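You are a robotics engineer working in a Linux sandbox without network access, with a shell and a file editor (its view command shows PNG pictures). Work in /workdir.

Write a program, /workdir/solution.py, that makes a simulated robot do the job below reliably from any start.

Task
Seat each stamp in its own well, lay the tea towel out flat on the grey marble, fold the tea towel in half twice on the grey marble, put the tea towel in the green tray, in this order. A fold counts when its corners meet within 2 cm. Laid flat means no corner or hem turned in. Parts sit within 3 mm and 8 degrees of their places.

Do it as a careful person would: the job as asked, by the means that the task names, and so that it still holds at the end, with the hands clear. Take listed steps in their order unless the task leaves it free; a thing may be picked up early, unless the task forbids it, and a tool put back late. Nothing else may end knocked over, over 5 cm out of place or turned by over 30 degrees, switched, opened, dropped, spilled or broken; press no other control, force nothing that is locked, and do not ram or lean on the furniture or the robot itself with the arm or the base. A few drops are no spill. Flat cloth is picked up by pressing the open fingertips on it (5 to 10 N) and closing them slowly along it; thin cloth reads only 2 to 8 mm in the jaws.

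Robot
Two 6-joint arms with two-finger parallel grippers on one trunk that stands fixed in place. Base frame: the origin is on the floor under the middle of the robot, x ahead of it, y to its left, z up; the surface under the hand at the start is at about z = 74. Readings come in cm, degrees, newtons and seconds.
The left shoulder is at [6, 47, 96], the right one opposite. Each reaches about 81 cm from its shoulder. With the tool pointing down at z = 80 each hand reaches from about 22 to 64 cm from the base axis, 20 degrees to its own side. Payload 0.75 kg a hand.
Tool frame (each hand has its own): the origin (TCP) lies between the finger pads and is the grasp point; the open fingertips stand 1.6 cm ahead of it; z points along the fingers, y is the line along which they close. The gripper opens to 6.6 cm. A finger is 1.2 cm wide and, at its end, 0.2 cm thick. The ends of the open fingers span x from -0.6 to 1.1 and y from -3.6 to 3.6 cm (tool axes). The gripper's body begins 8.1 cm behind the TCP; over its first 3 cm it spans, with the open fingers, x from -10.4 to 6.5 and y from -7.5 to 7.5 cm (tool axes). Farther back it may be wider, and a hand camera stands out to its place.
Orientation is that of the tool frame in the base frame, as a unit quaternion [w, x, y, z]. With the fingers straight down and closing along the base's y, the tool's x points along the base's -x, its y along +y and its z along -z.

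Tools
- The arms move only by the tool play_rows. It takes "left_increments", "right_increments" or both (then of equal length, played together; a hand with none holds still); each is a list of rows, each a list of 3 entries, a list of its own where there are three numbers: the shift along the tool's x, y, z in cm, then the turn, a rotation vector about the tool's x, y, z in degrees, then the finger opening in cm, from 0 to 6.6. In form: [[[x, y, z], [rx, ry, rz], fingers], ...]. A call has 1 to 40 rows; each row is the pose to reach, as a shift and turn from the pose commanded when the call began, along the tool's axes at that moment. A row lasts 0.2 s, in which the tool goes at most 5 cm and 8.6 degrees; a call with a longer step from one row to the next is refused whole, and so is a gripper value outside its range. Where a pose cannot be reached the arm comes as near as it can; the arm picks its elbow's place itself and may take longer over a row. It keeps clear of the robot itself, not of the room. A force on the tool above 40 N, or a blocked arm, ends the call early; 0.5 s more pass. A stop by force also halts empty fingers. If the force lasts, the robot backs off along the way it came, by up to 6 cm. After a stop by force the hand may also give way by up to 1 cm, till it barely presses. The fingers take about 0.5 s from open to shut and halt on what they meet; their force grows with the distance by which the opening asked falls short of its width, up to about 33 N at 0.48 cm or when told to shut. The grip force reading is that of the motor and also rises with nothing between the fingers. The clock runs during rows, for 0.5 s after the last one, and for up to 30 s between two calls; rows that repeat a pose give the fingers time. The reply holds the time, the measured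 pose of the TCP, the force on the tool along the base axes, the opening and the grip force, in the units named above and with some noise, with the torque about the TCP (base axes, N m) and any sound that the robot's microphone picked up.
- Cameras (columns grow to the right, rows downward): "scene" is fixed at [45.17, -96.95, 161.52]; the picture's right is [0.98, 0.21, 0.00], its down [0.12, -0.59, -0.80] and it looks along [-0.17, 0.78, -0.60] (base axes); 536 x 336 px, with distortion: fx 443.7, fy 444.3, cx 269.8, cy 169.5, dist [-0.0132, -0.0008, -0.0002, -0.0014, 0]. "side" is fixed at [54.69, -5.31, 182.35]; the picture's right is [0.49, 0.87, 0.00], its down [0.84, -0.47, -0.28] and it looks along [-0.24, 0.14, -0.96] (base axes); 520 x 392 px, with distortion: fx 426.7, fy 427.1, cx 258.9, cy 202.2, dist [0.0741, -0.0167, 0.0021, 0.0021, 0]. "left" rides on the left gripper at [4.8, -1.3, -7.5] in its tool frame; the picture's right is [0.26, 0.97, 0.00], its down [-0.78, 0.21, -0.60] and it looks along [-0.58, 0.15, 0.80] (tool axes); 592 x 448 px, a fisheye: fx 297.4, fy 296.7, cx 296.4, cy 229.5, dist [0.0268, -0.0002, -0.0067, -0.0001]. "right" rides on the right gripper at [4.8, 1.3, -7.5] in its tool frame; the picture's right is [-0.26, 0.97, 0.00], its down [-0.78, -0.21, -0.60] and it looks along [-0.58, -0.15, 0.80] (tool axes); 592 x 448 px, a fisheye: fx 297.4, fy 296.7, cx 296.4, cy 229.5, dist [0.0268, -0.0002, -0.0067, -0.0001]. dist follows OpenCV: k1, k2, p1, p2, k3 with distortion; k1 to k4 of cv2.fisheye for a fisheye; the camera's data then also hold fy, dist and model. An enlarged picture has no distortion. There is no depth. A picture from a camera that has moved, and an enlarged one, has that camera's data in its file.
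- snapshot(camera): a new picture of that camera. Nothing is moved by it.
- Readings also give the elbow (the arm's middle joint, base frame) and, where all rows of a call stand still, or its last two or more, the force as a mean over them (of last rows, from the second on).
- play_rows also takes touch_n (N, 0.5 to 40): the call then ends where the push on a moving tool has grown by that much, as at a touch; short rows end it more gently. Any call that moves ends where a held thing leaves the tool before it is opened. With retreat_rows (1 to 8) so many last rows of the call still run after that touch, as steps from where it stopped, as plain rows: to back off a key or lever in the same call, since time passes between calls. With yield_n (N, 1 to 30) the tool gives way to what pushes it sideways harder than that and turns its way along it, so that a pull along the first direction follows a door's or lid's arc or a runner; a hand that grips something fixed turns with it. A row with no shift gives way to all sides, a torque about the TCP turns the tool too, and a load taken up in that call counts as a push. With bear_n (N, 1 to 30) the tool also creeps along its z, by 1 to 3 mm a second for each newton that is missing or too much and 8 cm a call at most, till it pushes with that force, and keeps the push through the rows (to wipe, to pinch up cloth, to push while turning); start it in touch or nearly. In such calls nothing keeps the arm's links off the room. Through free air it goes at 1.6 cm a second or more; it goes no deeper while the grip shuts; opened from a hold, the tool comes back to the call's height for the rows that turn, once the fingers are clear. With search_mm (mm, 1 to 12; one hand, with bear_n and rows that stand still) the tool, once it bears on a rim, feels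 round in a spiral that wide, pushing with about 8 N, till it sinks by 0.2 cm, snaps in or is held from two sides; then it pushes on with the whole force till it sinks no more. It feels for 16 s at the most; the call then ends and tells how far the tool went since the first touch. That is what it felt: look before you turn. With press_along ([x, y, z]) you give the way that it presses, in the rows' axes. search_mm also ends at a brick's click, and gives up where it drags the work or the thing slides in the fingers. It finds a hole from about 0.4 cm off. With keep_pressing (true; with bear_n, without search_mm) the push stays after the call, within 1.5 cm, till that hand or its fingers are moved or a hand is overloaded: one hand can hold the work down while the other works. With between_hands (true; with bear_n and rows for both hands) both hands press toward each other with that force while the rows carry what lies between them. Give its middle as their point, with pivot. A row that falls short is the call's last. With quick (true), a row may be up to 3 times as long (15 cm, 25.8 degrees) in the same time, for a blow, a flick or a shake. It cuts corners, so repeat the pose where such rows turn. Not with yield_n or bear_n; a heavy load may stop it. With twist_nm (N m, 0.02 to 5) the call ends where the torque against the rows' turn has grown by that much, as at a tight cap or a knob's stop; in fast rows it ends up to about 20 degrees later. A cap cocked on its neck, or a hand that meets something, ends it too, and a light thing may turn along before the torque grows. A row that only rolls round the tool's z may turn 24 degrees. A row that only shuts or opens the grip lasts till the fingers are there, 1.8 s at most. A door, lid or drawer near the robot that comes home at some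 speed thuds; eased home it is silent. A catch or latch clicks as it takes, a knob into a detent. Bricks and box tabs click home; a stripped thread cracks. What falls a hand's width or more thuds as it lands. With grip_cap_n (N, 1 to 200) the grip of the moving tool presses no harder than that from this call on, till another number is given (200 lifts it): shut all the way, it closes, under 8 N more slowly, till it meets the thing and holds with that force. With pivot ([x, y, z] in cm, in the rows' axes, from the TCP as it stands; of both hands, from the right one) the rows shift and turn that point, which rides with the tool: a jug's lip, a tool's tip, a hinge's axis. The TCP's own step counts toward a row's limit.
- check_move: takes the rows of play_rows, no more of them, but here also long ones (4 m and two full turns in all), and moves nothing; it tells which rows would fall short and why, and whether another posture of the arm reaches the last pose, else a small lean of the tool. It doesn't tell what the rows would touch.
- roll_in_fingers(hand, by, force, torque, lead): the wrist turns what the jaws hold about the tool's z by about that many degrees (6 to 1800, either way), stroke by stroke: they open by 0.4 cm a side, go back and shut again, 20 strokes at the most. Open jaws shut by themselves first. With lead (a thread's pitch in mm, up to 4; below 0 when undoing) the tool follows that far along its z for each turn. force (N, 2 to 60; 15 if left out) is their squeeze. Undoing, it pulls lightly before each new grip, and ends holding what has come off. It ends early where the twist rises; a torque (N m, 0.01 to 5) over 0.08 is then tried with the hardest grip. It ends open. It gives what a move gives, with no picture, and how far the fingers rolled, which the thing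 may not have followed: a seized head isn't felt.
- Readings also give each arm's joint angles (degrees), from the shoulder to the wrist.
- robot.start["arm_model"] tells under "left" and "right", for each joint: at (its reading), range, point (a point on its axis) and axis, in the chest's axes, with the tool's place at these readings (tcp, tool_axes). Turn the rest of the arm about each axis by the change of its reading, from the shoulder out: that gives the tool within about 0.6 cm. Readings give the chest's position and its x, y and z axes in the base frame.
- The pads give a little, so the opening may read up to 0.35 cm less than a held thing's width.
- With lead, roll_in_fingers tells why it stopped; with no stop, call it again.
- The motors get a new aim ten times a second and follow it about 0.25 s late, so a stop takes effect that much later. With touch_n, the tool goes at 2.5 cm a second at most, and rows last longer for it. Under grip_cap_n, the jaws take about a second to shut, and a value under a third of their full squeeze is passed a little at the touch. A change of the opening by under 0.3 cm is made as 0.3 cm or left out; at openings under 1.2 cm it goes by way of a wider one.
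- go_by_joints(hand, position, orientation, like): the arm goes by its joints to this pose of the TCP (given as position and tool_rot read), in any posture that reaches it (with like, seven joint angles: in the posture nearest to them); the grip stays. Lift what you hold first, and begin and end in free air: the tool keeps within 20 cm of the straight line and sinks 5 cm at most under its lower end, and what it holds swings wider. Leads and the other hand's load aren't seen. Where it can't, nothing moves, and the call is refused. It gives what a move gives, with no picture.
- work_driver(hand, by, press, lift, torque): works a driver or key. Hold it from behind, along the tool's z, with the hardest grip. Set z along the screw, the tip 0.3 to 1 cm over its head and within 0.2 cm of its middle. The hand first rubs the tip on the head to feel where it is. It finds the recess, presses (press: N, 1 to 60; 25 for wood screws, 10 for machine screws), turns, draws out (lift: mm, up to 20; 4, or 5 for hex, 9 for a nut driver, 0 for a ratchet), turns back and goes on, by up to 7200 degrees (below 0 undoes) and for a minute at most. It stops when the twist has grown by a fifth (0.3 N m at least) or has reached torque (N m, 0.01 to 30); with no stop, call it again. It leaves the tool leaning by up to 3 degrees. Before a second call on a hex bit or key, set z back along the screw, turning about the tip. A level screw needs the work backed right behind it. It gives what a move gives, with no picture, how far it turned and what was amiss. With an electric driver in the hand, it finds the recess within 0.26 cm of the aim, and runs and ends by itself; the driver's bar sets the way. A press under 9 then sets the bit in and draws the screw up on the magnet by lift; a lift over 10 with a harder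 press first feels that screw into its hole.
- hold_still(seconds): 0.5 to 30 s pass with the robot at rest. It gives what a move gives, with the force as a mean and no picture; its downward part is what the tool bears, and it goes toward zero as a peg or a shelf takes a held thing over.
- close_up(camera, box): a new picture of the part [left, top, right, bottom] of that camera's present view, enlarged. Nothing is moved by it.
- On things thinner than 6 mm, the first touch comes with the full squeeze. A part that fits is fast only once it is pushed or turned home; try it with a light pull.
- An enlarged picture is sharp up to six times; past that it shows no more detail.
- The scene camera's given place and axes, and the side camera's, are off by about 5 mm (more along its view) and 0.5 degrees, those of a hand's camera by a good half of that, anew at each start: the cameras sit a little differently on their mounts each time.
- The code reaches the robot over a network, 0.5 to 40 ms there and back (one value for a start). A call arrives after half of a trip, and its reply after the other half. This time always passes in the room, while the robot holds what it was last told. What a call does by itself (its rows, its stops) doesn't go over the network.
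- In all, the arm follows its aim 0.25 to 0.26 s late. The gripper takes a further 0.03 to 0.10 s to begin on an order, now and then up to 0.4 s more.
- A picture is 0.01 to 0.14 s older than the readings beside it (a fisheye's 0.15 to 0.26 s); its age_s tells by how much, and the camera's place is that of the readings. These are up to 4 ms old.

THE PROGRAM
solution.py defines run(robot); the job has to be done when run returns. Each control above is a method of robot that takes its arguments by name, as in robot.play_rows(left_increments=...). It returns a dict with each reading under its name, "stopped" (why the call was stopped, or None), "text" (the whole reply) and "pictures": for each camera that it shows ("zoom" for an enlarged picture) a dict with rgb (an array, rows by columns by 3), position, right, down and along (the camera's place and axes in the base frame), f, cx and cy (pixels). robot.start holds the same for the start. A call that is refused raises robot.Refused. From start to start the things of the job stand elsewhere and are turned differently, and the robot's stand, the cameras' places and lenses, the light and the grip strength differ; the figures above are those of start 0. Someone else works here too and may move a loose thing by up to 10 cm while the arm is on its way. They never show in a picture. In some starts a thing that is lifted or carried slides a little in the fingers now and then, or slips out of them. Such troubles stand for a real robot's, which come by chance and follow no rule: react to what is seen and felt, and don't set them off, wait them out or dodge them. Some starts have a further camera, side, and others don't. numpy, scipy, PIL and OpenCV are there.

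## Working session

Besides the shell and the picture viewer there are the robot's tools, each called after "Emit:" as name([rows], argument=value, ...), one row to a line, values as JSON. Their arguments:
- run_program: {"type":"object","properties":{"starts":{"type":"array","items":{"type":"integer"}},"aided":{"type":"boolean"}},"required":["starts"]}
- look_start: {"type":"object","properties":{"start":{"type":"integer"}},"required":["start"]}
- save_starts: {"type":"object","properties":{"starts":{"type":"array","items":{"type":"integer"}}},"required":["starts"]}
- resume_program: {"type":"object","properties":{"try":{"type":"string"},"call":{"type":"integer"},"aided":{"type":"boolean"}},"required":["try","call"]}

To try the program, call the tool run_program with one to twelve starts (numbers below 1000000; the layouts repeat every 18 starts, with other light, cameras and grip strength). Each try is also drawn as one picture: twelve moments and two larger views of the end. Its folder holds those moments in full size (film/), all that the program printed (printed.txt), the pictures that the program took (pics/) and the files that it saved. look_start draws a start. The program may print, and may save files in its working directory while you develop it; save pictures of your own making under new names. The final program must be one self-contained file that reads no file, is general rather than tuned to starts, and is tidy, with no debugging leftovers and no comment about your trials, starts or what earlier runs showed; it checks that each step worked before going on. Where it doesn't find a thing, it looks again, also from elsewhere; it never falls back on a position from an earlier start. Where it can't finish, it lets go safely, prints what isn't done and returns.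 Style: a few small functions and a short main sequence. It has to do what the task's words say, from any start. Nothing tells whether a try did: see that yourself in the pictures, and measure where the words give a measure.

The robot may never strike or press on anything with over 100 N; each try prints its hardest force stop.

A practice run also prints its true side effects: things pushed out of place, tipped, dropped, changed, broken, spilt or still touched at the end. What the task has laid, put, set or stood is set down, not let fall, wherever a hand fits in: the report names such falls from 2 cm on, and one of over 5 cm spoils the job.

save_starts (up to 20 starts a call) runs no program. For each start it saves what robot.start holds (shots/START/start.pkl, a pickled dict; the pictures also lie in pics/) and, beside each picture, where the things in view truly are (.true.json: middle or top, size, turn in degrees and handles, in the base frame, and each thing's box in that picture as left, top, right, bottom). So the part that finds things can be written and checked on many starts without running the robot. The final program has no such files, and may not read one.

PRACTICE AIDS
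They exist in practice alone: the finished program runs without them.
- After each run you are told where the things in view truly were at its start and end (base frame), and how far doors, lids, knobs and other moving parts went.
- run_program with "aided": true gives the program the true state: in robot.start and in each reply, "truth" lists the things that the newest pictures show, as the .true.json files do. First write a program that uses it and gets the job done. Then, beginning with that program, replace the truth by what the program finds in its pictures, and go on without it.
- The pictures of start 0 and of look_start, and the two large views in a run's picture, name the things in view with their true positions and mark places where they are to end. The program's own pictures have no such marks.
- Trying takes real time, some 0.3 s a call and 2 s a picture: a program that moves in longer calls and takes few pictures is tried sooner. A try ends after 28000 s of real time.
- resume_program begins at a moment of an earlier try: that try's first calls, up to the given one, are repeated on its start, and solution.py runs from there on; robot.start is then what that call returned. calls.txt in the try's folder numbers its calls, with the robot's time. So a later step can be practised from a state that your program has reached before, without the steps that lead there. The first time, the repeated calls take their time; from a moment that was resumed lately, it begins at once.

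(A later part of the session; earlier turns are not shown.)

Emit:
run_program(starts=[0,1,2,6,8,9,10,11,12,15,16,17], aided=true)

```text
start 0: the program ran to its end; ended at 160 s after 104 calls; force stops 0; side effects: none; picture: runs/072_start0/film.png
truly, at the start (base frame, cm): round biscuit stamp middle [28.8, -30.0, 77.2], turned -2.0 degrees; square biscuit stamp middle [34.5, -14.3, 77.2], turned -65.0 degrees; six-sided biscuit stamp middle [33.1, -20.7, 77.2], turned -178.0 degrees; oval biscuit stamp middle [40.5, -20.7, 77.2], turned -116.0 degrees; three-sided biscuit stamp middle [35.0, -29.0, 77.2], turned -125.0 degrees; diamond biscuit stamp middle [27.0, -23.3, 77.2], turned 98.0 degrees; oblong biscuit stamp middle [41.7, -14.4, 77.2], turned 112.0 degrees; tea towel middle [40.2, 24.0, 75.6], its own corners [[40.7, 9.8, 74.1], [46.1, 22.7, 74.1], [33.3, 34.6, 74.1], [37.0, 27.4, 76.8]], 24% lying open; grey marble top [41.0, 15.0, 74.0], turned -90.0 degrees; towel tray top [39.8, 46.5, 74.4], turned -97.0 degrees; drying board middle [40.5, -21.5, 74.5], turned -90.0 degrees; stamp holder middle [50.8, -21.5, 75.8], turned -90.0 degrees; skinning box front clip middle [37.0, -35.1, 74.6], turned to 0.0 degrees (shut 0.0, open 90.0); green tray middle [39.8, 46.5, 75.1], turned -97.0 degrees
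truly, at the end (base frame, cm): round biscuit stamp middle [28.8, -30.0, 77.2], turned -2.0 degrees; square biscuit stamp middle [34.5, -14.3, 77.2], turned -65.0 degrees; six-sided biscuit stamp middle [33.1, -20.7, 77.2], turned -178.0 degrees; oval biscuit stamp middle [40.5, -20.7, 77.2], turned -116.0 degrees; three-sided biscuit stamp middle [35.0, -29.0, 77.2], turned -125.0 degrees; diamond biscuit stamp middle [27.0, -23.3, 77.2], turned 98.0 degrees; oblong biscuit stamp middle [41.7, -14.4, 77.2], turned 112.0 degrees; tea towel middle [41.6, 13.8, 75.8], its own corners [[39.8, 22.9, 74.8], [42.1, 8.6, 74.5], [33.0, -4.6, 76.5], [46.7, 22.5, 74.1]], 29% lying open; grey marble top [41.0, 15.0, 74.0], turned -90.0 degrees; towel tray top [31.5, 7.5, 74.4], turned -94.0 degrees; grid middle [30.5, -64.0, 76.4], turned -90.0 degrees; skinning box back clip middle [37.0, -49.8, 74.6], turned to 0.0 degrees (shut 0.0, open 90.0); skinning box right clip middle [26.7, -42.5, 74.6], turned to 0.0 degrees (shut 0.0, open 90.0); skinning box middle [46.0, -64.0, 77.5], turned -90.0 degrees; skinning box lid middle [37.0, -42.5, 75.7], turned -180.0 degrees; skinning box front clip middle [37.0, -35.1, 74.6], turned to 0.0 degrees (shut 0.0, open 90.0)
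truly, parts that move: skinning box front clip turns from 0 (shut) to 90 (open) degrees: 0 at the start, 0 to 0 on the way, 0 at the end; skinning box back clip turns from 0 (shut) to 90 (open) degrees: 0 at the start, 0 to 0 on the way, 0 at the end; skinning box right clip turns from 0 (shut) to 90 (open) degrees: 0 at the start, 0 to 0 on the way, 0 at the end; second window handle turns from 0 (shut) to 90 (open) degrees: 0 at the start, 0 to 0 on the way, 0 at the end

start 1: the program ran to its end; ended at 372 s after 229 calls; force stops 0; side effects: none; picture: runs/072_start1/film.png
truly, at the start (base frame, cm): round biscuit stamp middle [28.3, -16.9, 77.2], turned 33.0 degrees; square biscuit stamp middle [36.5, -2.5, 77.2], turned -56.0 degrees; six-sided biscuit stamp middle [35.4, -11.0, 77.2], turned 71.0 degrees; oval biscuit stamp middle [40.9, -20.3, 77.2], turned -6.0 degrees; three-sided biscuit stamp middle [35.0, -19.0, 77.2], turned -125.0 degrees; diamond biscuit stamp middle [27.3, -4.8, 77.2], turned 128.0 degrees; oblong biscuit stamp middle [40.7, -11.5, 77.2], turned -80.0 degrees; tea towel middle [39.9, 30.8, 75.8], its own corners [[41.3, 16.2, 74.1], [45.8, 30.3, 74.1], [33.0, 41.7, 74.1], [35.0, 32.3, 75.6]], 21% lying open; grey marble top [41.0, 25.0, 74.0], turned -90.0 degrees; towel tray top [39.2, 56.6, 74.4], turned -83.0 degrees; drying board middle [40.5, -11.5, 74.5], turned -90.0 degrees; stamp holder middle [50.8, -11.5, 75.8], turned -90.0 degrees; skinning box front clip middle [37.0, -25.1, 74.6], turned to 0.0 degrees (shut 0.0, open 90.0); skinning box lid middle [37.0, -32.5, 75.7], turned -180.0 degrees; skinning box right clip middle [26.7, -32.5, 74.6], turned to 0.0 degrees (shut 0.0, open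 90.0); skinning box left clip middle [47.3, -32.5, 74.6], turned to 0.0 degrees (shut 0.0, open 90.0)
truly, at the end (base frame, cm): round biscuit stamp middle [28.3, -16.9, 77.2], turned 33.0 degrees; square biscuit stamp middle [36.5, -2.5, 77.2], turned -56.0 degrees; six-sided biscuit stamp middle [35.4, -11.0, 77.2], turned 71.0 degrees; oval biscuit stamp middle [40.9, -20.3, 77.2], turned -6.0 degrees; three-sided biscuit stamp middle [35.0, -19.0, 77.2], turned -125.0 degrees; diamond biscuit stamp middle [27.3, -4.8, 77.2], turned 128.0 degrees; oblong biscuit stamp middle [40.7, -11.5, 77.2], turned -80.0 degrees; tea towel middle [40.2, 24.3, 74.2], its own corners [[26.4, 46.8, 76.2], [23.8, 3.3, 74.5], [54.5, 1.8, 75.2], [56.5, 45.2, 74.1]], 97% lying open; grey marble top [41.0, 25.0, 74.0], turned -90.0 degrees; towel tray top [39.2, 56.6, 74.4], turned -83.0 degrees; grid middle [30.5, -54.0, 76.4], turned -90.0 degrees; tray middle [32.0, -74.5, 74.8], turned -90.0 degrees; skinning box middle [46.0, -54.0, 77.5], turned -90.0 degrees; skinning box back clip middle [37.0, -39.8, 74.6], turned to 0.0 degrees (shut 0.0, open 90.0); skinning box right clip middle [26.7, -32.5, 74.6], turned to 0.0 degrees (shut 0.0, open 90.0); skinning box lid middle [37.0, -32.5, 75.7], turned -180.0 degrees
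truly, parts that move: skinning box front clip turns from 0 (shut) to 90 (open) degrees: 0 at the start, 0 to 0 on the way, 0 at the end; skinning box right clip turns from 0 (shut) to 90 (open) degrees: 0 at the start, 0 to 0 on the way, 0 at the end; skinning box left clip turns from 0 (shut) to 90 (open) degrees: 0 at the start, 0 to 0 on the way, 0 at the end; skinning box back clip turns from 0 (shut) to 90 (open) degrees: 0 at the start, 0 to 0 on the way, 0 at the end

start 2: the program ran to its end; ended at 438 s after 260 calls; force stops 0; side effects: none; picture: runs/072_start2/film.png
truly, at the start (base frame, cm): round biscuit stamp middle [28.0, -18.7, 77.2], turned -90.0 degrees; square biscuit stamp middle [40.8, -17.9, 77.2], turned -83.0 degrees; six-sided biscuit stamp middle [29.8, -11.9, 77.2], turned -71.0 degrees; oval biscuit stamp middle [35.8, -2.7, 77.2], turned -148.0 degrees; three-sided biscuit stamp middle [35.0, -19.1, 77.2], turned -125.0 degrees; diamond biscuit stamp middle [28.0, -4.3, 77.2], turned -120.0 degrees; oblong biscuit stamp middle [41.3, -6.9, 77.2], turned -108.0 degrees; tea towel middle [37.9, 28.4, 75.8], its own corners [[39.0, 15.1, 74.1], [43.9, 29.3, 74.1], [32.1, 39.6, 74.1], [32.9, 31.1, 76.6]], 20% lying open; grey marble top [41.0, 25.0, 74.0], turned -90.0 degrees; towel tray top [39.6, 56.6, 74.4], turned -78.0 degrees; drying board middle [40.5, -11.5, 74.5], turned -90.0 degrees; stamp holder middle [50.8, -11.5, 75.8], turned -90.0 degrees; skinning box front clip middle [37.0, -25.1, 74.6], turned to 0.0 degrees (shut 0.0, open 90.0); skinning box lid middle [37.0, -32.5, 75.7], turned -180.0 degrees; skinning box right clip middle [26.7, -32.5, 74.6], turned to 0.0 degrees (shut 0.0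, open 90.0); green tray middle [39.6, 56.6, 75.1], turned -78.0 degrees
truly, at the end (base frame, cm): round biscuit stamp middle [28.0, -18.7, 77.2], turned -90.0 degrees; square biscuit stamp middle [40.8, -17.9, 77.2], turned -83.0 degrees; six-sided biscuit stamp middle [29.8, -11.9, 77.2], turned -71.0 degrees; oval biscuit stamp middle [35.8, -2.7, 77.2], turned -148.0 degrees; three-sided biscuit stamp middle [35.0, -19.1, 77.2], turned -125.0 degrees; diamond biscuit stamp middle [32.4, -6.0, 76.3], turned -76.0 degrees; oblong biscuit stamp middle [41.3, -6.9, 77.2], turned -108.0 degrees; tea towel middle [38.5, 56.7, 74.9], its own corners [[34.0, 45.5, 76.2], [32.2, 45.7, 75.1], [29.8, 45.8, 74.7], [30.7, 46.5, 74.6]], 27% lying open; grey marble top [41.0, 25.0, 74.0], turned -90.0 degrees; towel tray top [39.6, 56.6, 74.4], turned -78.0 degrees; grid middle [30.5, -54.0, 76.4], turned -90.0 degrees; tray middle [32.0, -74.5, 74.8], turned -90.0 degrees; skinning box middle [46.0, -54.0, 77.5], turned -90.0 degrees; skinning box back clip middle [37.0, -39.9, 74.6], turned to 0.0 degrees (shut 0.0, open 90.0); green tray middle [39.6, 56.6, 75.1], turned -78.0 degrees; skinning box right clip middle [26.7, -32.5, 74.6], turned to 0.0 degrees (shut 0.0, open 90.0)
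truly, parts that move: skinning box front clip turns from 0 (shut) to 90 (open) degrees: 0 at the start, 0 to 0 on the way, 0 at the end; skinning box right clip turns from 0 (shut) to 90 (open) degrees: 0 at the start, 0 to 0 on the way, 0 at the end; skinning box back clip turns from 0 (shut) to 90 (open) degrees: 0 at the start, 0 to 0 on the way, 0 at the end; skinning box left clip turns from 0 (shut) to 90 (open) degrees: 0 at the start, 0 to 0 on the way, 0 at the end

start 6: the program ran to its end; ended at 442 s after 258 calls; force stops 0; side effects: none; picture: runs/072_start6/film.png
truly, at the start (base frame, cm): round biscuit stamp middle [28.4, -30.8, 77.2], turned -160.0 degrees; square biscuit stamp middle [34.5, -14.3, 77.2], turned -65.0 degrees; six-sided biscuit stamp middle [28.5, -24.8, 77.2], turned 102.0 degrees; oval biscuit stamp middle [40.2, -13.2, 77.2], turned 96.0 degrees; three-sided biscuit stamp middle [35.0, -29.1, 77.2], turned -125.0 degrees; diamond biscuit stamp middle [28.0, -14.3, 77.2], turned -120.0 degrees; oblong biscuit stamp middle [35.4, -20.5, 77.2], turned -69.0 degrees; tea towel middle [42.5, 19.7, 75.9], its own corners [[41.1, 5.9, 74.1], [47.6, 18.4, 74.1], [37.0, 32.1, 74.1], [38.9, 23.2, 76.8]], 22% lying open; grey marble top [41.0, 15.0, 74.0], turned -90.0 degrees; towel tray top [39.9, 48.6, 74.4], turned -92.0 degrees; drying board middle [40.5, -21.5, 74.5], turned -90.0 degrees; stamp holder middle [50.8, -21.5, 75.8], turned -90.0 degrees; skinning box front clip middle [37.0, -35.1, 74.6], turned to 0.0 degrees (shut 0.0, open 90.0)
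truly, at the end (base frame, cm): round biscuit stamp middle [28.4, -30.8, 77.2], turned -160.0 degrees; square biscuit stamp middle [34.5, -14.3, 77.2], turned -65.0 degrees; six-sided biscuit stamp middle [28.5, -24.8, 77.2], turned 102.0 degrees; oval biscuit stamp middle [40.2, -13.2, 77.2], turned 96.0 degrees; three-sided biscuit stamp middle [35.0, -29.1, 77.2], turned -125.0 degrees; diamond biscuit stamp middle [28.0, -14.3, 77.2], turned -120.0 degrees; oblong biscuit stamp middle [35.4, -20.5, 77.2], turned -69.0 degrees; tea towel middle [40.0, 48.8, 74.8], its own corners [[50.5, 41.7, 74.5], [50.3, 41.5, 74.7], [50.4, 40.7, 74.8], [50.8, 41.9, 75.1]], 26% lying open; grey marble top [41.0, 15.0, 74.0], turned -90.0 degrees; towel tray top [39.9, 48.6, 74.4], turned -92.0 degrees; grid middle [30.5, -64.0, 76.4], turned -90.0 degrees; skinning box back clip middle [37.0, -49.9, 74.6], turned to 0.0 degrees (shut 0.0, open 90.0); skinning box right clip middle [26.7, -42.5, 74.6], turned to 0.0 degrees (shut 0.0, open 90.0); skinning box middle [46.0, -64.0, 77.5], turned -90.0 degrees; skinning box lid middle [37.0, -42.5, 75.7], turned -180.0 degrees; green tray middle [39.9, 48.6, 75.1], turned -92.0 degrees
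truly, parts that move: skinning box front clip turns from 0 (shut) to 90 (open) degrees: 0 at the start, 0 to 0 on the way, 0 at the end; skinning box back clip turns from 0 (shut) to 90 (open) degrees: 0 at the start, 0 to 0 on the way, 0 at the end; skinning box right clip turns from 0 (shut) to 90 (open) degrees: 0 at the start, 0 to 0 on the way, 0 at the end; second window handle turns from 0 (shut) to 90 (open) degrees: 0 at the start, 0 to 0 on the way, 0 at the end; skinning box left clip turns from 0 (shut) to 90 (open) degrees: 0 at the start, 0 to 0 on the way, 0 at the end

start 8: the program ran to its end; ended at 258 s after 156 calls; force stops 0; side effects: none; picture: runs/072_start8/film.png
truly, at the start (base frame, cm): round biscuit stamp middle [28.0, -38.7, 77.2], turned -90.0 degrees; square biscuit stamp middle [34.5, -24.3, 77.2], turned -65.0 degrees; six-sided biscuit stamp middle [28.0, -31.5, 77.2], turned -75.0 degrees; oval biscuit stamp middle [34.5, -31.5, 77.2], turned -40.0 degrees; three-sided biscuit stamp middle [35.0, -39.1, 77.2], turned -125.0 degrees; diamond biscuit stamp middle [28.0, -24.3, 77.2], turned -120.0 degrees; oblong biscuit stamp middle [40.7, -27.4, 77.2], turned 66.0 degrees; tea towel middle [36.1, 6.6, 76.0], its own corners [[38.2, -7.8, 74.1], [41.7, 5.4, 74.1], [28.4, 16.1, 74.1], [32.7, 9.0, 77.0]], 21% lying open; grey marble top [41.0, 5.0, 74.0], turned -90.0 degrees; towel tray top [40.8, 36.4, 74.4], turned -88.0 degrees; stamp holder middle [50.8, -31.5, 75.8], turned -90.0 degrees; drying board middle [40.5, -31.5, 74.5], turned -90.0 degrees; skinning box front clip middle [37.0, -45.1, 74.6], turned to 0.0 degrees (shut 0.0, open 90.0); skinning box left clip middle [47.3, -52.5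, 74.6], turned to 0.0 degrees (shut 0.0, open 90.0); skinning box lid middle [37.0, -52.5, 75.7], turned -180.0 degrees; skinning box back clip middle [37.0, -59.9, 74.6], turned to 0.0 degrees (shut 0.0, open 90.0)
truly, at the end (base frame, cm): round biscuit stamp middle [28.0, -38.7, 77.2], turned -90.0 degrees; square biscuit stamp middle [34.5, -24.3, 77.2], turned -65.0 degrees; six-sided biscuit stamp middle [28.0, -31.5, 77.2], turned -75.0 degrees; oval biscuit stamp middle [34.5, -31.5, 77.2], turned -40.0 degrees; three-sided biscuit stamp middle [35.0, -39.1, 77.2], turned -125.0 degrees; diamond biscuit stamp middle [28.0, -24.3, 77.2], turned -120.0 degrees; oblong biscuit stamp middle [40.7, -27.4, 77.2], turned 66.0 degrees; tea towel middle [42.5, 2.6, 74.2], its own corners [[25.8, 23.8, 74.4], [30.5, -20.0, 74.1], [53.4, -19.3, 74.1], [53.7, 24.7, 74.1]], 85% lying open; grey marble top [41.0, 5.0, 74.0], turned -90.0 degrees; towel tray top [40.8, 36.4, 74.4], turned -88.0 degrees; skinning box right clip middle [26.7, -52.5, 74.6], turned to 0.0 degrees (shut 0.0, open 90.0); skinning box back clip middle [37.0, -59.9, 74.6], turned to 0.0 degrees (shut 0.0, open 90.0); skinning box lid middle [37.0, -52.5, 75.7], turned -180.0 degrees; grid middle [30.5, -74.0, 76.4], turned -90.0 degrees; skinning box front clip middle [37.0, -45.1, 74.6], turned to 0.0 degrees (shut 0.0, open 90.0); skinning box left clip middle [47.3, -52.5, 74.6], turned to 0.0 degrees (shut 0.0, open 90.0)
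truly, parts that move: skinning box front clip turns from 0 (shut) to 90 (open) degrees: 0 at the start, 0 to 0 on the way, 0 at the end; skinning box left clip turns from 0 (shut) to 90 (open) degrees: 0 at the start, 0 to 0 on the way, 0 at the end; skinning box back clip turns from 0 (shut) to 90 (open) degrees: 0 at the start, 0 to 0 on the way, 0 at the end; skinning box right clip turns from 0 (shut) to 90 (open) degrees: 0 at the start, 0 to 0 on the way, 0 at the end; second window handle turns from 0 (shut) to 90 (open) degrees: 0 at the start, 0 to 0 on the way, 0 at the end

start 9: the program ran to its end; ended at 260 s after 162 calls; force stops 0; side effects: none; picture: runs/072_start9/film.png
truly, at the start (base frame, cm): round biscuit stamp middle [28.0, -28.7, 77.2], turned -90.0 degrees; square biscuit stamp middle [40.1, -12.8, 77.2], turned -52.0 degrees; six-sided biscuit stamp middle [28.0, -21.5, 77.2], turned -75.0 degrees; oval biscuit stamp middle [34.5, -21.5, 77.2], turned -40.0 degrees; three-sided biscuit stamp middle [35.0, -29.1, 77.2], turned -125.0 degrees; diamond biscuit stamp middle [28.0, -14.3, 77.2], turned -120.0 degrees; oblong biscuit stamp middle [40.7, -21.5, 77.2], turned -80.0 degrees; tea towel middle [37.7, 21.2, 75.9], its own corners [[38.7, 8.0, 74.1], [43.0, 22.6, 74.1], [29.7, 32.1, 74.1], [35.6, 23.5, 77.4]], 20% lying open; grey marble top [41.0, 15.0, 74.0], turned -90.0 degrees; towel tray top [39.4, 48.3, 74.4], turned -84.0 degrees; drying board middle [40.5, -21.5, 74.5], turned -90.0 degrees; stamp holder middle [50.8, -21.5, 75.8], turned -90.0 degrees; skinning box front clip middle [37.0, -35.1, 74.6], turned to 0.0 degrees (shut 0.0, open 90.0); skinning box lid middle [37.0, -42.5,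 75.7], turned -180.0 degrees; skinning box right clip middle [26.7, -42.5, 74.6], turned to 0.0 degrees (shut 0.0, open 90.0); skinning box left clip middle [47.3, -42.5, 74.6], turned to 0.0 degrees (shut 0.0, open 90.0)
truly, at the end (base frame, cm): round biscuit stamp middle [28.0, -28.7, 77.2], turned -90.0 degrees; square biscuit stamp middle [40.1, -12.8, 77.2], turned -52.0 degrees; six-sided biscuit stamp middle [28.0, -21.5, 77.2], turned -75.0 degrees; oval biscuit stamp middle [34.5, -21.5, 77.2], turned -40.0 degrees; three-sided biscuit stamp middle [35.0, -29.1, 77.2], turned -125.0 degrees; diamond biscuit stamp middle [28.0, -14.3, 77.2], turned -120.0 degrees; oblong biscuit stamp middle [40.7, -21.5, 77.2], turned -80.0 degrees; tea towel middle [46.0, 12.5, 74.4], its own corners [[27.0, 30.6, 74.4], [43.6, -7.2, 74.1], [49.8, -7.1, 74.1], [57.6, 35.7, 74.1]], 75% lying open; grey marble top [41.0, 15.0, 74.0], turned -90.0 degrees; towel tray top [39.4, 48.3, 74.4], turned -84.0 degrees; grid middle [30.5, -64.0, 76.4], turned -90.0 degrees; skinning box back clip middle [37.0, -49.9, 74.6], turned to 0.0 degrees (shut 0.0, open 90.0); skinning box right clip middle [26.7, -42.5, 74.6], turned to 0.0 degrees (shut 0.0, open 90.0); skinning box middle [46.0, -64.0, 77.5], turned -90.0 degrees; skinning box lid middle [37.0, -42.5, 75.7], turned -180.0 degrees; skinning box front clip middle [37.0, -35.1, 74.6], turned to 0.0 degrees (shut 0.0, open 90.0)
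truly, parts that move: skinning box front clip turns from 0 (shut) to 90 (open) degrees: 0 at the start, 0 to 0 on the way, 0 at the end; skinning box right clip turns from 0 (shut) to 90 (open) degrees: 0 at the start, 0 to 0 on the way, 0 at the end; skinning box left clip turns from 0 (shut) to 90 (open) degrees: 0 at the start, 0 to 0 on the way, 0 at the end; skinning box back clip turns from 0 (shut) to 90 (open) degrees: 0 at the start, 0 to 0 on the way, 0 at the end; second window handle turns from 0 (shut) to 90 (open) degrees: 0 at the start, 0 to 0 on the way, 0 at the end

start 10: the program ran to its end; ended at 327 s after 184 calls; force stops 0; side effects: none; picture: runs/072_start10/film.png
truly, at the start (base frame, cm): round biscuit stamp middle [28.0, -28.7, 77.2], turned -90.0 degrees; square biscuit stamp middle [34.5, -14.3, 77.2], turned -65.0 degrees; six-sided biscuit stamp middle [27.8, -22.8, 77.2], turned -129.0 degrees; oval biscuit stamp middle [34.5, -21.5, 77.2], turned -40.0 degrees; three-sided biscuit stamp middle [35.0, -29.1, 77.2], turned -125.0 degrees; diamond biscuit stamp middle [28.0, -14.3, 77.2], turned -120.0 degrees; oblong biscuit stamp middle [40.7, -21.5, 77.2], turned -80.0 degrees; tea towel middle [36.2, 18.1, 75.9], its own corners [[38.4, 4.9, 74.1], [42.3, 17.3, 74.1], [29.1, 28.1, 74.1], [32.6, 19.4, 77.5]], 21% lying open; grey marble top [41.0, 15.0, 74.0], turned -90.0 degrees; towel tray top [41.4, 49.3, 74.4], turned -91.0 degrees; drying board middle [40.5, -21.5, 74.5], turned -90.0 degrees; stamp holder middle [50.8, -21.5, 75.8], turned -90.0 degrees; skinning box front clip middle [37.0, -35.1, 74.6], turned to 0.0 degrees (shut 0.0, open 90.0); skinning box lid middle [37.0, -42.5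, 75.7], turned -180.0 degrees; skinning box right clip middle [26.7, -42.5, 74.6], turned to 0.0 degrees (shut 0.0, open 90.0); skinning box left clip middle [47.3, -42.5, 74.6], turned to 0.0 degrees (shut 0.0, open 90.0)
truly, at the end (base frame, cm): round biscuit stamp middle [28.0, -28.7, 77.2], turned -90.0 degrees; square biscuit stamp middle [34.5, -14.3, 77.2], turned -65.0 degrees; six-sided biscuit stamp middle [27.8, -22.8, 77.2], turned -129.0 degrees; oval biscuit stamp middle [34.5, -21.5, 77.2], turned -40.0 degrees; three-sided biscuit stamp middle [35.0, -29.1, 77.2], turned -125.0 degrees; diamond biscuit stamp middle [28.0, -14.3, 77.2], turned -120.0 degrees; oblong biscuit stamp middle [40.7, -21.5, 77.2], turned -80.0 degrees; tea towel middle [45.9, 19.6, 74.4], its own corners [[25.3, 36.8, 74.1], [45.8, 20.2, 74.1], [53.4, -7.3, 74.4], [56.1, 36.0, 74.3]], 49% lying open; grey marble top [41.0, 15.0, 74.0], turned -90.0 degrees; towel tray top [41.4, 49.3, 74.4], turned -91.0 degrees; grid middle [30.5, -64.0, 76.4], turned -90.0 degrees; skinning box back clip middle [37.0, -49.9, 74.6], turned to 0.0 degrees (shut 0.0, open 90.0); skinning box right clip middle [26.7, -42.5, 74.6], turned to 0.0 degrees (shut 0.0, open 90.0); skinning box middle [46.0, -64.0, 77.5], turned -90.0 degrees; skinning box lid middle [37.0, -42.5, 75.7], turned -180.0 degrees; skinning box front clip middle [37.0, -35.1, 74.6], turned to 0.0 degrees (shut 0.0, open 90.0)
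truly, parts that move: skinning box front clip turns from 0 (shut) to 90 (open) degrees: 0 at the start, 0 to 0 on the way, 0 at the end; skinning box right clip turns from 0 (shut) to 90 (open) degrees: 0 at the start, 0 to 0 on the way, 0 at the end; skinning box left clip turns from 0 (shut) to 90 (open) degrees: 0 at the start, 0 to 0 on the way, 0 at the end; skinning box back clip turns from 0 (shut) to 90 (open) degrees: 0 at the start, 0 to 0 on the way, 0 at the end; second window handle turns from 0 (shut) to 90 (open) degrees: 0 at the start, 0 to 0 on the way, 0 at the end

start 11: the program ran to its end; ended at 244 s after 145 calls; force stops 0; side effects: none; picture: runs/072_start11/film.png
truly, at the start (base frame, cm): round biscuit stamp middle [27.8, -30.9, 77.2], turned 30.0 degrees; square biscuit stamp middle [35.4, -16.0, 77.2], turned -8.0 degrees; six-sided biscuit stamp middle [28.0, -21.5, 77.2], turned -75.0 degrees; oval biscuit stamp middle [33.9, -26.2, 77.2], turned -84.0 degrees; three-sided biscuit stamp middle [40.7, -30.3, 77.2], turned 64.0 degrees; diamond biscuit stamp middle [29.0, -14.8, 77.2], turned 111.0 degrees; oblong biscuit stamp middle [41.6, -20.2, 77.2], turned -113.0 degrees; tea towel middle [36.1, 17.8, 76.0], its own corners [[37.5, 4.4, 74.1], [41.8, 17.6, 74.1], [28.6, 26.4, 74.1], [32.1, 16.2, 77.8]], 20% lying open; grey marble top [41.0, 15.0, 74.0], turned -90.0 degrees; towel tray top [40.5, 49.0, 74.4], turned -88.0 degrees; drying board middle [40.5, -21.5, 74.5], turned -90.0 degrees; stamp holder middle [50.8, -21.5, 75.8], turned -90.0 degrees; skinning box front clip middle [37.0, -35.1, 74.6], turned to 0.0 degrees (shut 0.0, open 90.0); skinning box lid middle [37.0, -42.5, 75.7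], turned -180.0 degrees; green tray middle [40.5, 49.0, 75.1], turned -88.0 degrees; skinning box left clip middle [47.3, -42.5, 74.6], turned to 0.0 degrees (shut 0.0, open 90.0)
truly, at the end (base frame, cm): round biscuit stamp middle [27.8, -30.9, 77.2], turned 30.0 degrees; square biscuit stamp middle [35.4, -16.0, 77.2], turned -8.0 degrees; six-sided biscuit stamp middle [28.0, -21.5, 77.2], turned -75.0 degrees; oval biscuit stamp middle [33.9, -26.2, 77.2], turned -84.0 degrees; three-sided biscuit stamp middle [40.7, -30.3, 77.2], turned 64.0 degrees; diamond biscuit stamp middle [29.0, -14.8, 77.2], turned 111.0 degrees; oblong biscuit stamp middle [41.6, -20.2, 77.2], turned -113.0 degrees; tea towel middle [42.5, 17.0, 75.4], its own corners [[40.1, 23.6, 77.4], [42.3, 11.8, 74.6], [37.8, 5.4, 74.1], [45.5, 9.9, 76.4]], 22% lying open; grey marble top [41.0, 15.0, 74.0], turned -90.0 degrees; towel tray top [40.5, 49.0, 74.4], turned -88.0 degrees; grid middle [30.5, -64.0, 76.4], turned -90.0 degrees; skinning box back clip middle [37.0, -49.9, 74.6], turned to 0.0 degrees (shut 0.0, open 90.0); skinning box right clip middle [26.7, -42.5, 74.6], turned to 0.0 degrees (shut 0.0, open 90.0); skinning box middle [46.0, -64.0, 77.5], turned -90.0 degrees; skinning box lid middle [37.0, -42.5, 75.7], turned -180.0 degrees; skinning box front clip middle [37.0, -35.1, 74.6], turned to 0.0 degrees (shut 0.0, open 90.0)
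truly, parts that move: skinning box front clip turns from 0 (shut) to 90 (open) degrees: 0 at the start, 0 to 0 on the way, 0 at the end; skinning box left clip turns from 0 (shut) to 90 (open) degrees: 0 at the start, 0 to 0 on the way, 0 at the end; skinning box back clip turns from 0 (shut) to 90 (open) degrees: 0 at the start, 0 to 0 on the way, 0 at the end; skinning box right clip turns from 0 (shut) to 90 (open) degrees: 0 at the start, 0 to 0 on the way, 0 at the end; second window handle turns from 0 (shut) to 90 (open) degrees: 0 at the start, 0 to 0 on the way, 0 at the end

start 12: the program ran to its end; ended at 349 s after 212 calls; force stops 0; side effects: tea towel is still touched; picture: runs/072_start12/film.png
truly, at the start (base frame, cm): round biscuit stamp middle [27.1, -26.4, 77.2], turned -32.0 degrees; square biscuit stamp middle [41.4, -15.5, 77.2], turned -179.0 degrees; six-sided biscuit stamp middle [41.4, -28.4, 77.2], turned -1.0 degrees; oval biscuit stamp middle [34.5, -21.5, 77.2], turned -40.0 degrees; three-sided biscuit stamp middle [33.3, -29.0, 77.2], turned -171.0 degrees; diamond biscuit stamp middle [28.0, -14.3, 77.2], turned -120.0 degrees; oblong biscuit stamp middle [40.7, -21.5, 77.2], turned -80.0 degrees; tea towel middle [40.5, 22.2, 75.9], its own corners [[41.2, 8.1, 74.1], [46.8, 20.7, 74.1], [35.6, 32.8, 74.1], [34.4, 24.4, 75.4]], 21% lying open; grey marble top [41.0, 15.0, 74.0], turned -90.0 degrees; towel tray top [40.1, 47.8, 74.4], turned -93.0 degrees; drying board middle [40.5, -21.5, 74.5], turned -90.0 degrees; stamp holder middle [50.8, -21.5, 75.8], turned -90.0 degrees; skinning box front clip middle [37.0, -35.1, 74.6], turned to 0.0 degrees (shut 0.0, open 90.0); skinning box lid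 middle [37.0, -42.5, 75.7], turned -180.0 degrees; skinning box right clip middle [26.7, -42.5, 74.6], turned to 0.0 degrees (shut 0.0, open 90.0); green tray middle [40.1, 47.8, 75.1], turned -93.0 degrees
truly, at the end (base frame, cm): round biscuit stamp middle [27.1, -26.4, 77.2], turned -32.0 degrees; square biscuit stamp middle [41.4, -15.5, 77.2], turned -179.0 degrees; six-sided biscuit stamp middle [41.4, -28.4, 77.2], turned -1.0 degrees; oval biscuit stamp middle [34.5, -21.5, 77.2], turned -40.0 degrees; three-sided biscuit stamp middle [33.3, -29.0, 77.2], turned -171.0 degrees; diamond biscuit stamp middle [28.0, -14.3, 77.2], turned -120.0 degrees; oblong biscuit stamp middle [40.7, -21.5, 77.2], turned -80.0 degrees; tea towel middle [38.2, 6.7, 74.4], its own corners [[29.3, -9.5, 74.3], [29.0, -8.7, 74.1], [28.7, 22.5, 74.1], [28.0, 21.8, 74.1]], 46% lying open; grey marble top [41.0, 15.0, 74.0], turned -90.0 degrees; towel tray top [40.1, 47.8, 74.4], turned -93.0 degrees; stamp holder middle [50.8, -21.5, 75.8], turned -90.0 degrees; drying board middle [40.5, -21.5, 74.5], turned -90.0 degrees; green tray middle [40.1, 47.8, 75.1], turned -93.0 degrees; skinning box front clip middle [37.0, -35.1, 74.6], turned to 0.0 degrees (shut 0.0, open 90.0)
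truly, parts that move: skinning box front clip turns from 0 (shut) to 90 (open) degrees: 0 at the start, 0 to 0 on the way, 0 at the end; skinning box right clip turns from 0 (shut) to 90 (open) degrees: 0 at the start, 0 to 0 on the way, 0 at the end; skinning box back clip turns from 0 (shut) to 90 (open) degrees: 0 at the start, 0 to 0 on the way, 0 at the end; second window handle turns from 0 (shut) to 90 (open) degrees: 0 at the start, 0 to 0 on the way, 0 at the end; skinning box left clip turns from 0 (shut) to 90 (open) degrees: 0 at the start, 0 to 0 on the way, 0 at the end

start 15: the program ran to its end; ended at 323 s after 192 calls; force stops 0; side effects: none; picture: runs/072_start15/film.png
truly, at the start (base frame, cm): round biscuit stamp middle [27.6, -25.4, 77.2], turned 52.0 degrees; square biscuit stamp middle [41.7, -29.4, 77.2], turned -114.0 degrees; six-sided biscuit stamp middle [36.5, -12.8, 77.2], turned -109.0 degrees; oval biscuit stamp middle [34.5, -21.5, 77.2], turned -40.0 degrees; three-sided biscuit stamp middle [35.0, -29.1, 77.2], turned -125.0 degrees; diamond biscuit stamp middle [29.6, -15.7, 77.2], turned 6.0 degrees; oblong biscuit stamp middle [41.7, -17.1, 77.2], turned 80.0 degrees; tea towel middle [38.7, 14.9, 76.0], its own corners [[40.0, 1.8, 74.1], [44.3, 13.2, 74.1], [32.3, 27.4, 74.1], [35.4, 17.8, 77.2]], 20% lying open; grey marble top [41.0, 15.0, 74.0], turned -90.0 degrees; towel tray top [40.6, 48.8, 74.4], turned -93.0 degrees; drying board middle [40.5, -21.5, 74.5], turned -90.0 degrees; stamp holder middle [50.8, -21.5, 75.8], turned -90.0 degrees; skinning box front clip middle [37.0, -35.1, 74.6], turned to 0.0 degrees (shut 0.0, open 90.0); green tray middle [40.6, 48.8, 75.1], turned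 -93.0 degrees; skinning box lid middle [37.0, -42.5, 75.7], turned -180.0 degrees; skinning box right clip middle [26.7, -42.5, 74.6], turned to 0.0 degrees (shut 0.0, open 90.0)
truly, at the end (base frame, cm): round biscuit stamp middle [27.6, -25.4, 77.2], turned 52.0 degrees; square biscuit stamp middle [41.7, -29.4, 77.2], turned -114.0 degrees; six-sided biscuit stamp middle [36.5, -12.8, 77.2], turned -109.0 degrees; oval biscuit stamp middle [34.5, -21.5, 77.2], turned -40.0 degrees; three-sided biscuit stamp middle [35.0, -29.1, 77.2], turned -125.0 degrees; diamond biscuit stamp middle [29.6, -15.7, 77.2], turned 6.0 degrees; oblong biscuit stamp middle [41.7, -17.1, 77.2], turned 80.0 degrees; tea towel middle [45.3, 13.4, 74.4], its own corners [[26.4, 28.7, 74.1], [44.8, -4.0, 74.1], [38.9, -2.7, 74.1], [54.8, 37.3, 74.4]], 63% lying open; grey marble top [41.0, 15.0, 74.0], turned -90.0 degrees; towel tray top [40.6, 48.8, 74.4], turned -93.0 degrees; grid middle [30.5, -64.0, 76.4], turned -90.0 degrees; skinning box back clip middle [37.0, -49.9, 74.6], turned to 0.0 degrees (shut 0.0, open 90.0); skinning box right clip middle [26.7, -42.5, 74.6], turned to 0.0 degrees (shut 0.0, open 90.0); skinning box middle [46.0, -64.0, 77.5], turned -90.0 degrees; skinning box lid middle [37.0, -42.5, 75.7], turned -180.0 degrees; skinning box front clip middle [37.0, -35.1, 74.6], turned to 0.0 degrees (shut 0.0, open 90.0)
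truly, parts that move: skinning box front clip turns from 0 (shut) to 90 (open) degrees: 0 at the start, 0 to 0 on the way, 0 at the end; skinning box right clip turns from 0 (shut) to 90 (open) degrees: 0 at the start, 0 to 0 on the way, 0 at the end; skinning box back clip turns from 0 (shut) to 90 (open) degrees: 0 at the start, 0 to 0 on the way, 0 at the end; second window handle turns from 0 (shut) to 90 (open) degrees: 0 at the start, 0 to 0 on the way, 0 at the end; skinning box left clip turns from 0 (shut) to 90 (open) degrees: 0 at the start, 0 to 0 on the way, 0 at the end

start 16: the program ran to its end; ended at 245 s after 145 calls; force stops 0; side effects: none; picture: runs/072_start16/film.png
truly, at the start (base frame, cm): round biscuit stamp middle [28.0, -28.7, 77.2], turned -90.0 degrees; square biscuit stamp middle [34.3, -13.0, 77.2], turned 147.0 degrees; six-sided biscuit stamp middle [28.0, -21.5, 77.2], turned -75.0 degrees; oval biscuit stamp middle [39.7, -21.9, 77.2], turned -86.0 degrees; three-sided biscuit stamp middle [35.0, -29.1, 77.2], turned -125.0 degrees; diamond biscuit stamp middle [28.0, -14.3, 77.2], turned -120.0 degrees; oblong biscuit stamp middle [41.3, -15.2, 77.2], turned -5.0 degrees; tea towel middle [41.9, 20.6, 75.9], its own corners [[42.8, 7.1, 74.1], [48.3, 19.0, 74.1], [36.8, 33.2, 74.1], [36.0, 21.5, 76.1]], 21% lying open; grey marble top [41.0, 15.0, 74.0], turned -90.0 degrees; towel tray top [41.1, 46.8, 74.4], turned -93.0 degrees; drying board middle [40.5, -21.5, 74.5], turned -90.0 degrees; stamp holder middle [50.8, -21.5, 75.8], turned -90.0 degrees; skinning box front clip middle [37.0, -35.1, 74.6], turned to 0.0 degrees (shut 0.0, open 90.0); skinning box lid middle [37.0, -42.5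, 75.7], turned -180.0 degrees; skinning box right clip middle [26.7, -42.5, 74.6], turned to 0.0 degrees (shut 0.0, open 90.0); skinning box left clip middle [47.3, -42.5, 74.6], turned to 0.0 degrees (shut 0.0, open 90.0)
truly, at the end (base frame, cm): round biscuit stamp middle [28.0, -28.7, 77.2], turned -90.0 degrees; square biscuit stamp middle [34.3, -13.0, 77.2], turned 147.0 degrees; six-sided biscuit stamp middle [28.0, -21.5, 77.2], turned -75.0 degrees; oval biscuit stamp middle [39.7, -21.9, 77.2], turned -86.0 degrees; three-sided biscuit stamp middle [35.0, -29.1, 77.2], turned -125.0 degrees; diamond biscuit stamp middle [28.0, -14.3, 77.2], turned -120.0 degrees; oblong biscuit stamp middle [41.3, -15.2, 77.2], turned -5.0 degrees; tea towel middle [43.3, 16.4, 75.3], its own corners [[42.1, 22.0, 76.1], [43.1, 13.3, 74.1], [30.9, 9.9, 74.1], [43.4, 12.0, 74.8]], 27% lying open; grey marble top [41.0, 15.0, 74.0], turned -90.0 degrees; towel tray top [41.1, 46.8, 74.4], turned -93.0 degrees; grid middle [30.5, -64.0, 76.4], turned -90.0 degrees; skinning box back clip middle [37.0, -49.9, 74.6], turned to 0.0 degrees (shut 0.0, open 90.0); skinning box right clip middle [26.7, -42.5, 74.6], turned to 0.0 degrees (shut 0.0, open 90.0); skinning box middle [46.0, -64.0, 77.5], turned -90.0 degrees; skinning box lid middle [37.0, -42.5, 75.7], turned -180.0 degrees; skinning box front clip middle [37.0, -35.1, 74.6], turned to 0.0 degrees (shut 0.0, open 90.0)
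truly, parts that move: skinning box front clip turns from 0 (shut) to 90 (open) degrees: 0 at the start, 0 to 0 on the way, 0 at the end; skinning box right clip turns from 0 (shut) to 90 (open) degrees: 0 at the start, 0 to 0 on the way, 0 at the end; skinning box left clip turns from 0 (shut) to 90 (open) degrees: 0 at the start, 0 to 0 on the way, 0 at the end; skinning box back clip turns from 0 (shut) to 90 (open) degrees: 0 at the start, 0 to 0 on the way, 0 at the end; second window handle turns from 0 (shut) to 90 (open) degrees: 0 at the start, 0 to 0 on the way, 0 at the end

start 17: the program ran to its end; ended at 249 s after 146 calls; force stops 0; side effects: none; picture: runs/072_start17/film.png
truly, at the start (base frame, cm): round biscuit stamp middle [28.0, -28.7, 77.2], turned -90.0 degrees; square biscuit stamp middle [35.9, -11.6, 77.2], turned -72.0 degrees; six-sided biscuit stamp middle [32.0, -20.7, 77.2], turned -94.0 degrees; oval biscuit stamp middle [41.4, -28.2, 77.2], turned 171.0 degrees; three-sided biscuit stamp middle [35.0, -29.1, 77.2], turned -125.0 degrees; diamond biscuit stamp middle [28.0, -14.3, 77.2], turned -120.0 degrees; oblong biscuit stamp middle [38.9, -22.0, 77.2], turned 153.0 degrees; tea towel middle [34.9, 23.1, 75.9], its own corners [[37.4, 9.1, 74.1], [41.1, 23.6, 74.2], [27.9, 33.9, 74.1], [30.0, 25.8, 76.5]], 21% lying open; grey marble top [41.0, 15.0, 74.0], turned -90.0 degrees; towel tray top [39.2, 48.5, 74.4], turned -94.0 degrees; green tray middle [39.2, 48.5, 75.1], turned -94.0 degrees; drying board middle [40.5, -21.5, 74.5], turned -90.0 degrees; stamp holder middle [50.8, -21.5, 75.8], turned -90.0 degrees; skinning box front clip middle [37.0, -35.1, 74.6], turned to 0.0 degrees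 (shut 0.0, open 90.0)
truly, at the end (base frame, cm): round biscuit stamp middle [28.0, -28.7, 77.2], turned -90.0 degrees; square biscuit stamp middle [35.9, -11.6, 77.2], turned -72.0 degrees; six-sided biscuit stamp middle [32.0, -20.7, 77.2], turned -94.0 degrees; oval biscuit stamp middle [41.4, -28.2, 77.2], turned 171.0 degrees; three-sided biscuit stamp middle [35.0, -29.1, 77.2], turned -125.0 degrees; diamond biscuit stamp middle [28.0, -14.3, 77.2], turned -120.0 degrees; oblong biscuit stamp middle [38.9, -22.0, 77.2], turned 153.0 degrees; tea towel middle [42.2, 16.9, 75.0], its own corners [[29.5, 28.5, 74.3], [46.6, 8.2, 74.1], [25.0, 13.2, 74.5], [52.3, 25.6, 74.1]], 30% lying open; grey marble top [41.0, 15.0, 74.0], turned -90.0 degrees; towel tray top [39.2, 48.5, 74.4], turned -94.0 degrees; grid middle [30.5, -64.0, 76.4], turned -90.0 degrees; skinning box back clip middle [37.0, -49.9, 74.6], turned to 0.0 degrees (shut 0.0, open 90.0); skinning box right clip middle [26.7, -42.5, 74.6], turned to 0.0 degrees (shut 0.0, open 90.0); skinning box middle [46.0, -64.0, 77.5], turned -90.0 degrees; skinning box lid middle [37.0, -42.5, 75.7], turned -180.0 degrees; skinning box front clip middle [37.0, -35.1, 74.6], turned to 0.0 degrees (shut 0.0, open 90.0)
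truly, parts that move: skinning box front clip turns from 0 (shut) to 90 (open) degrees: 0 at the start, 0 to 0 on the way, 0 at the end; skinning box back clip turns from 0 (shut) to 90 (open) degrees: 0 at the start, 0 to 0 on the way, 0 at the end; skinning box right clip turns from 0 (shut) to 90 (open) degrees: 0 at the start, 0 to 0 on the way, 0 at the end; second window handle turns from 0 (shut) to 90 (open) degrees: 0 at the start, 0 to 0 on the way, 0 at the end
```

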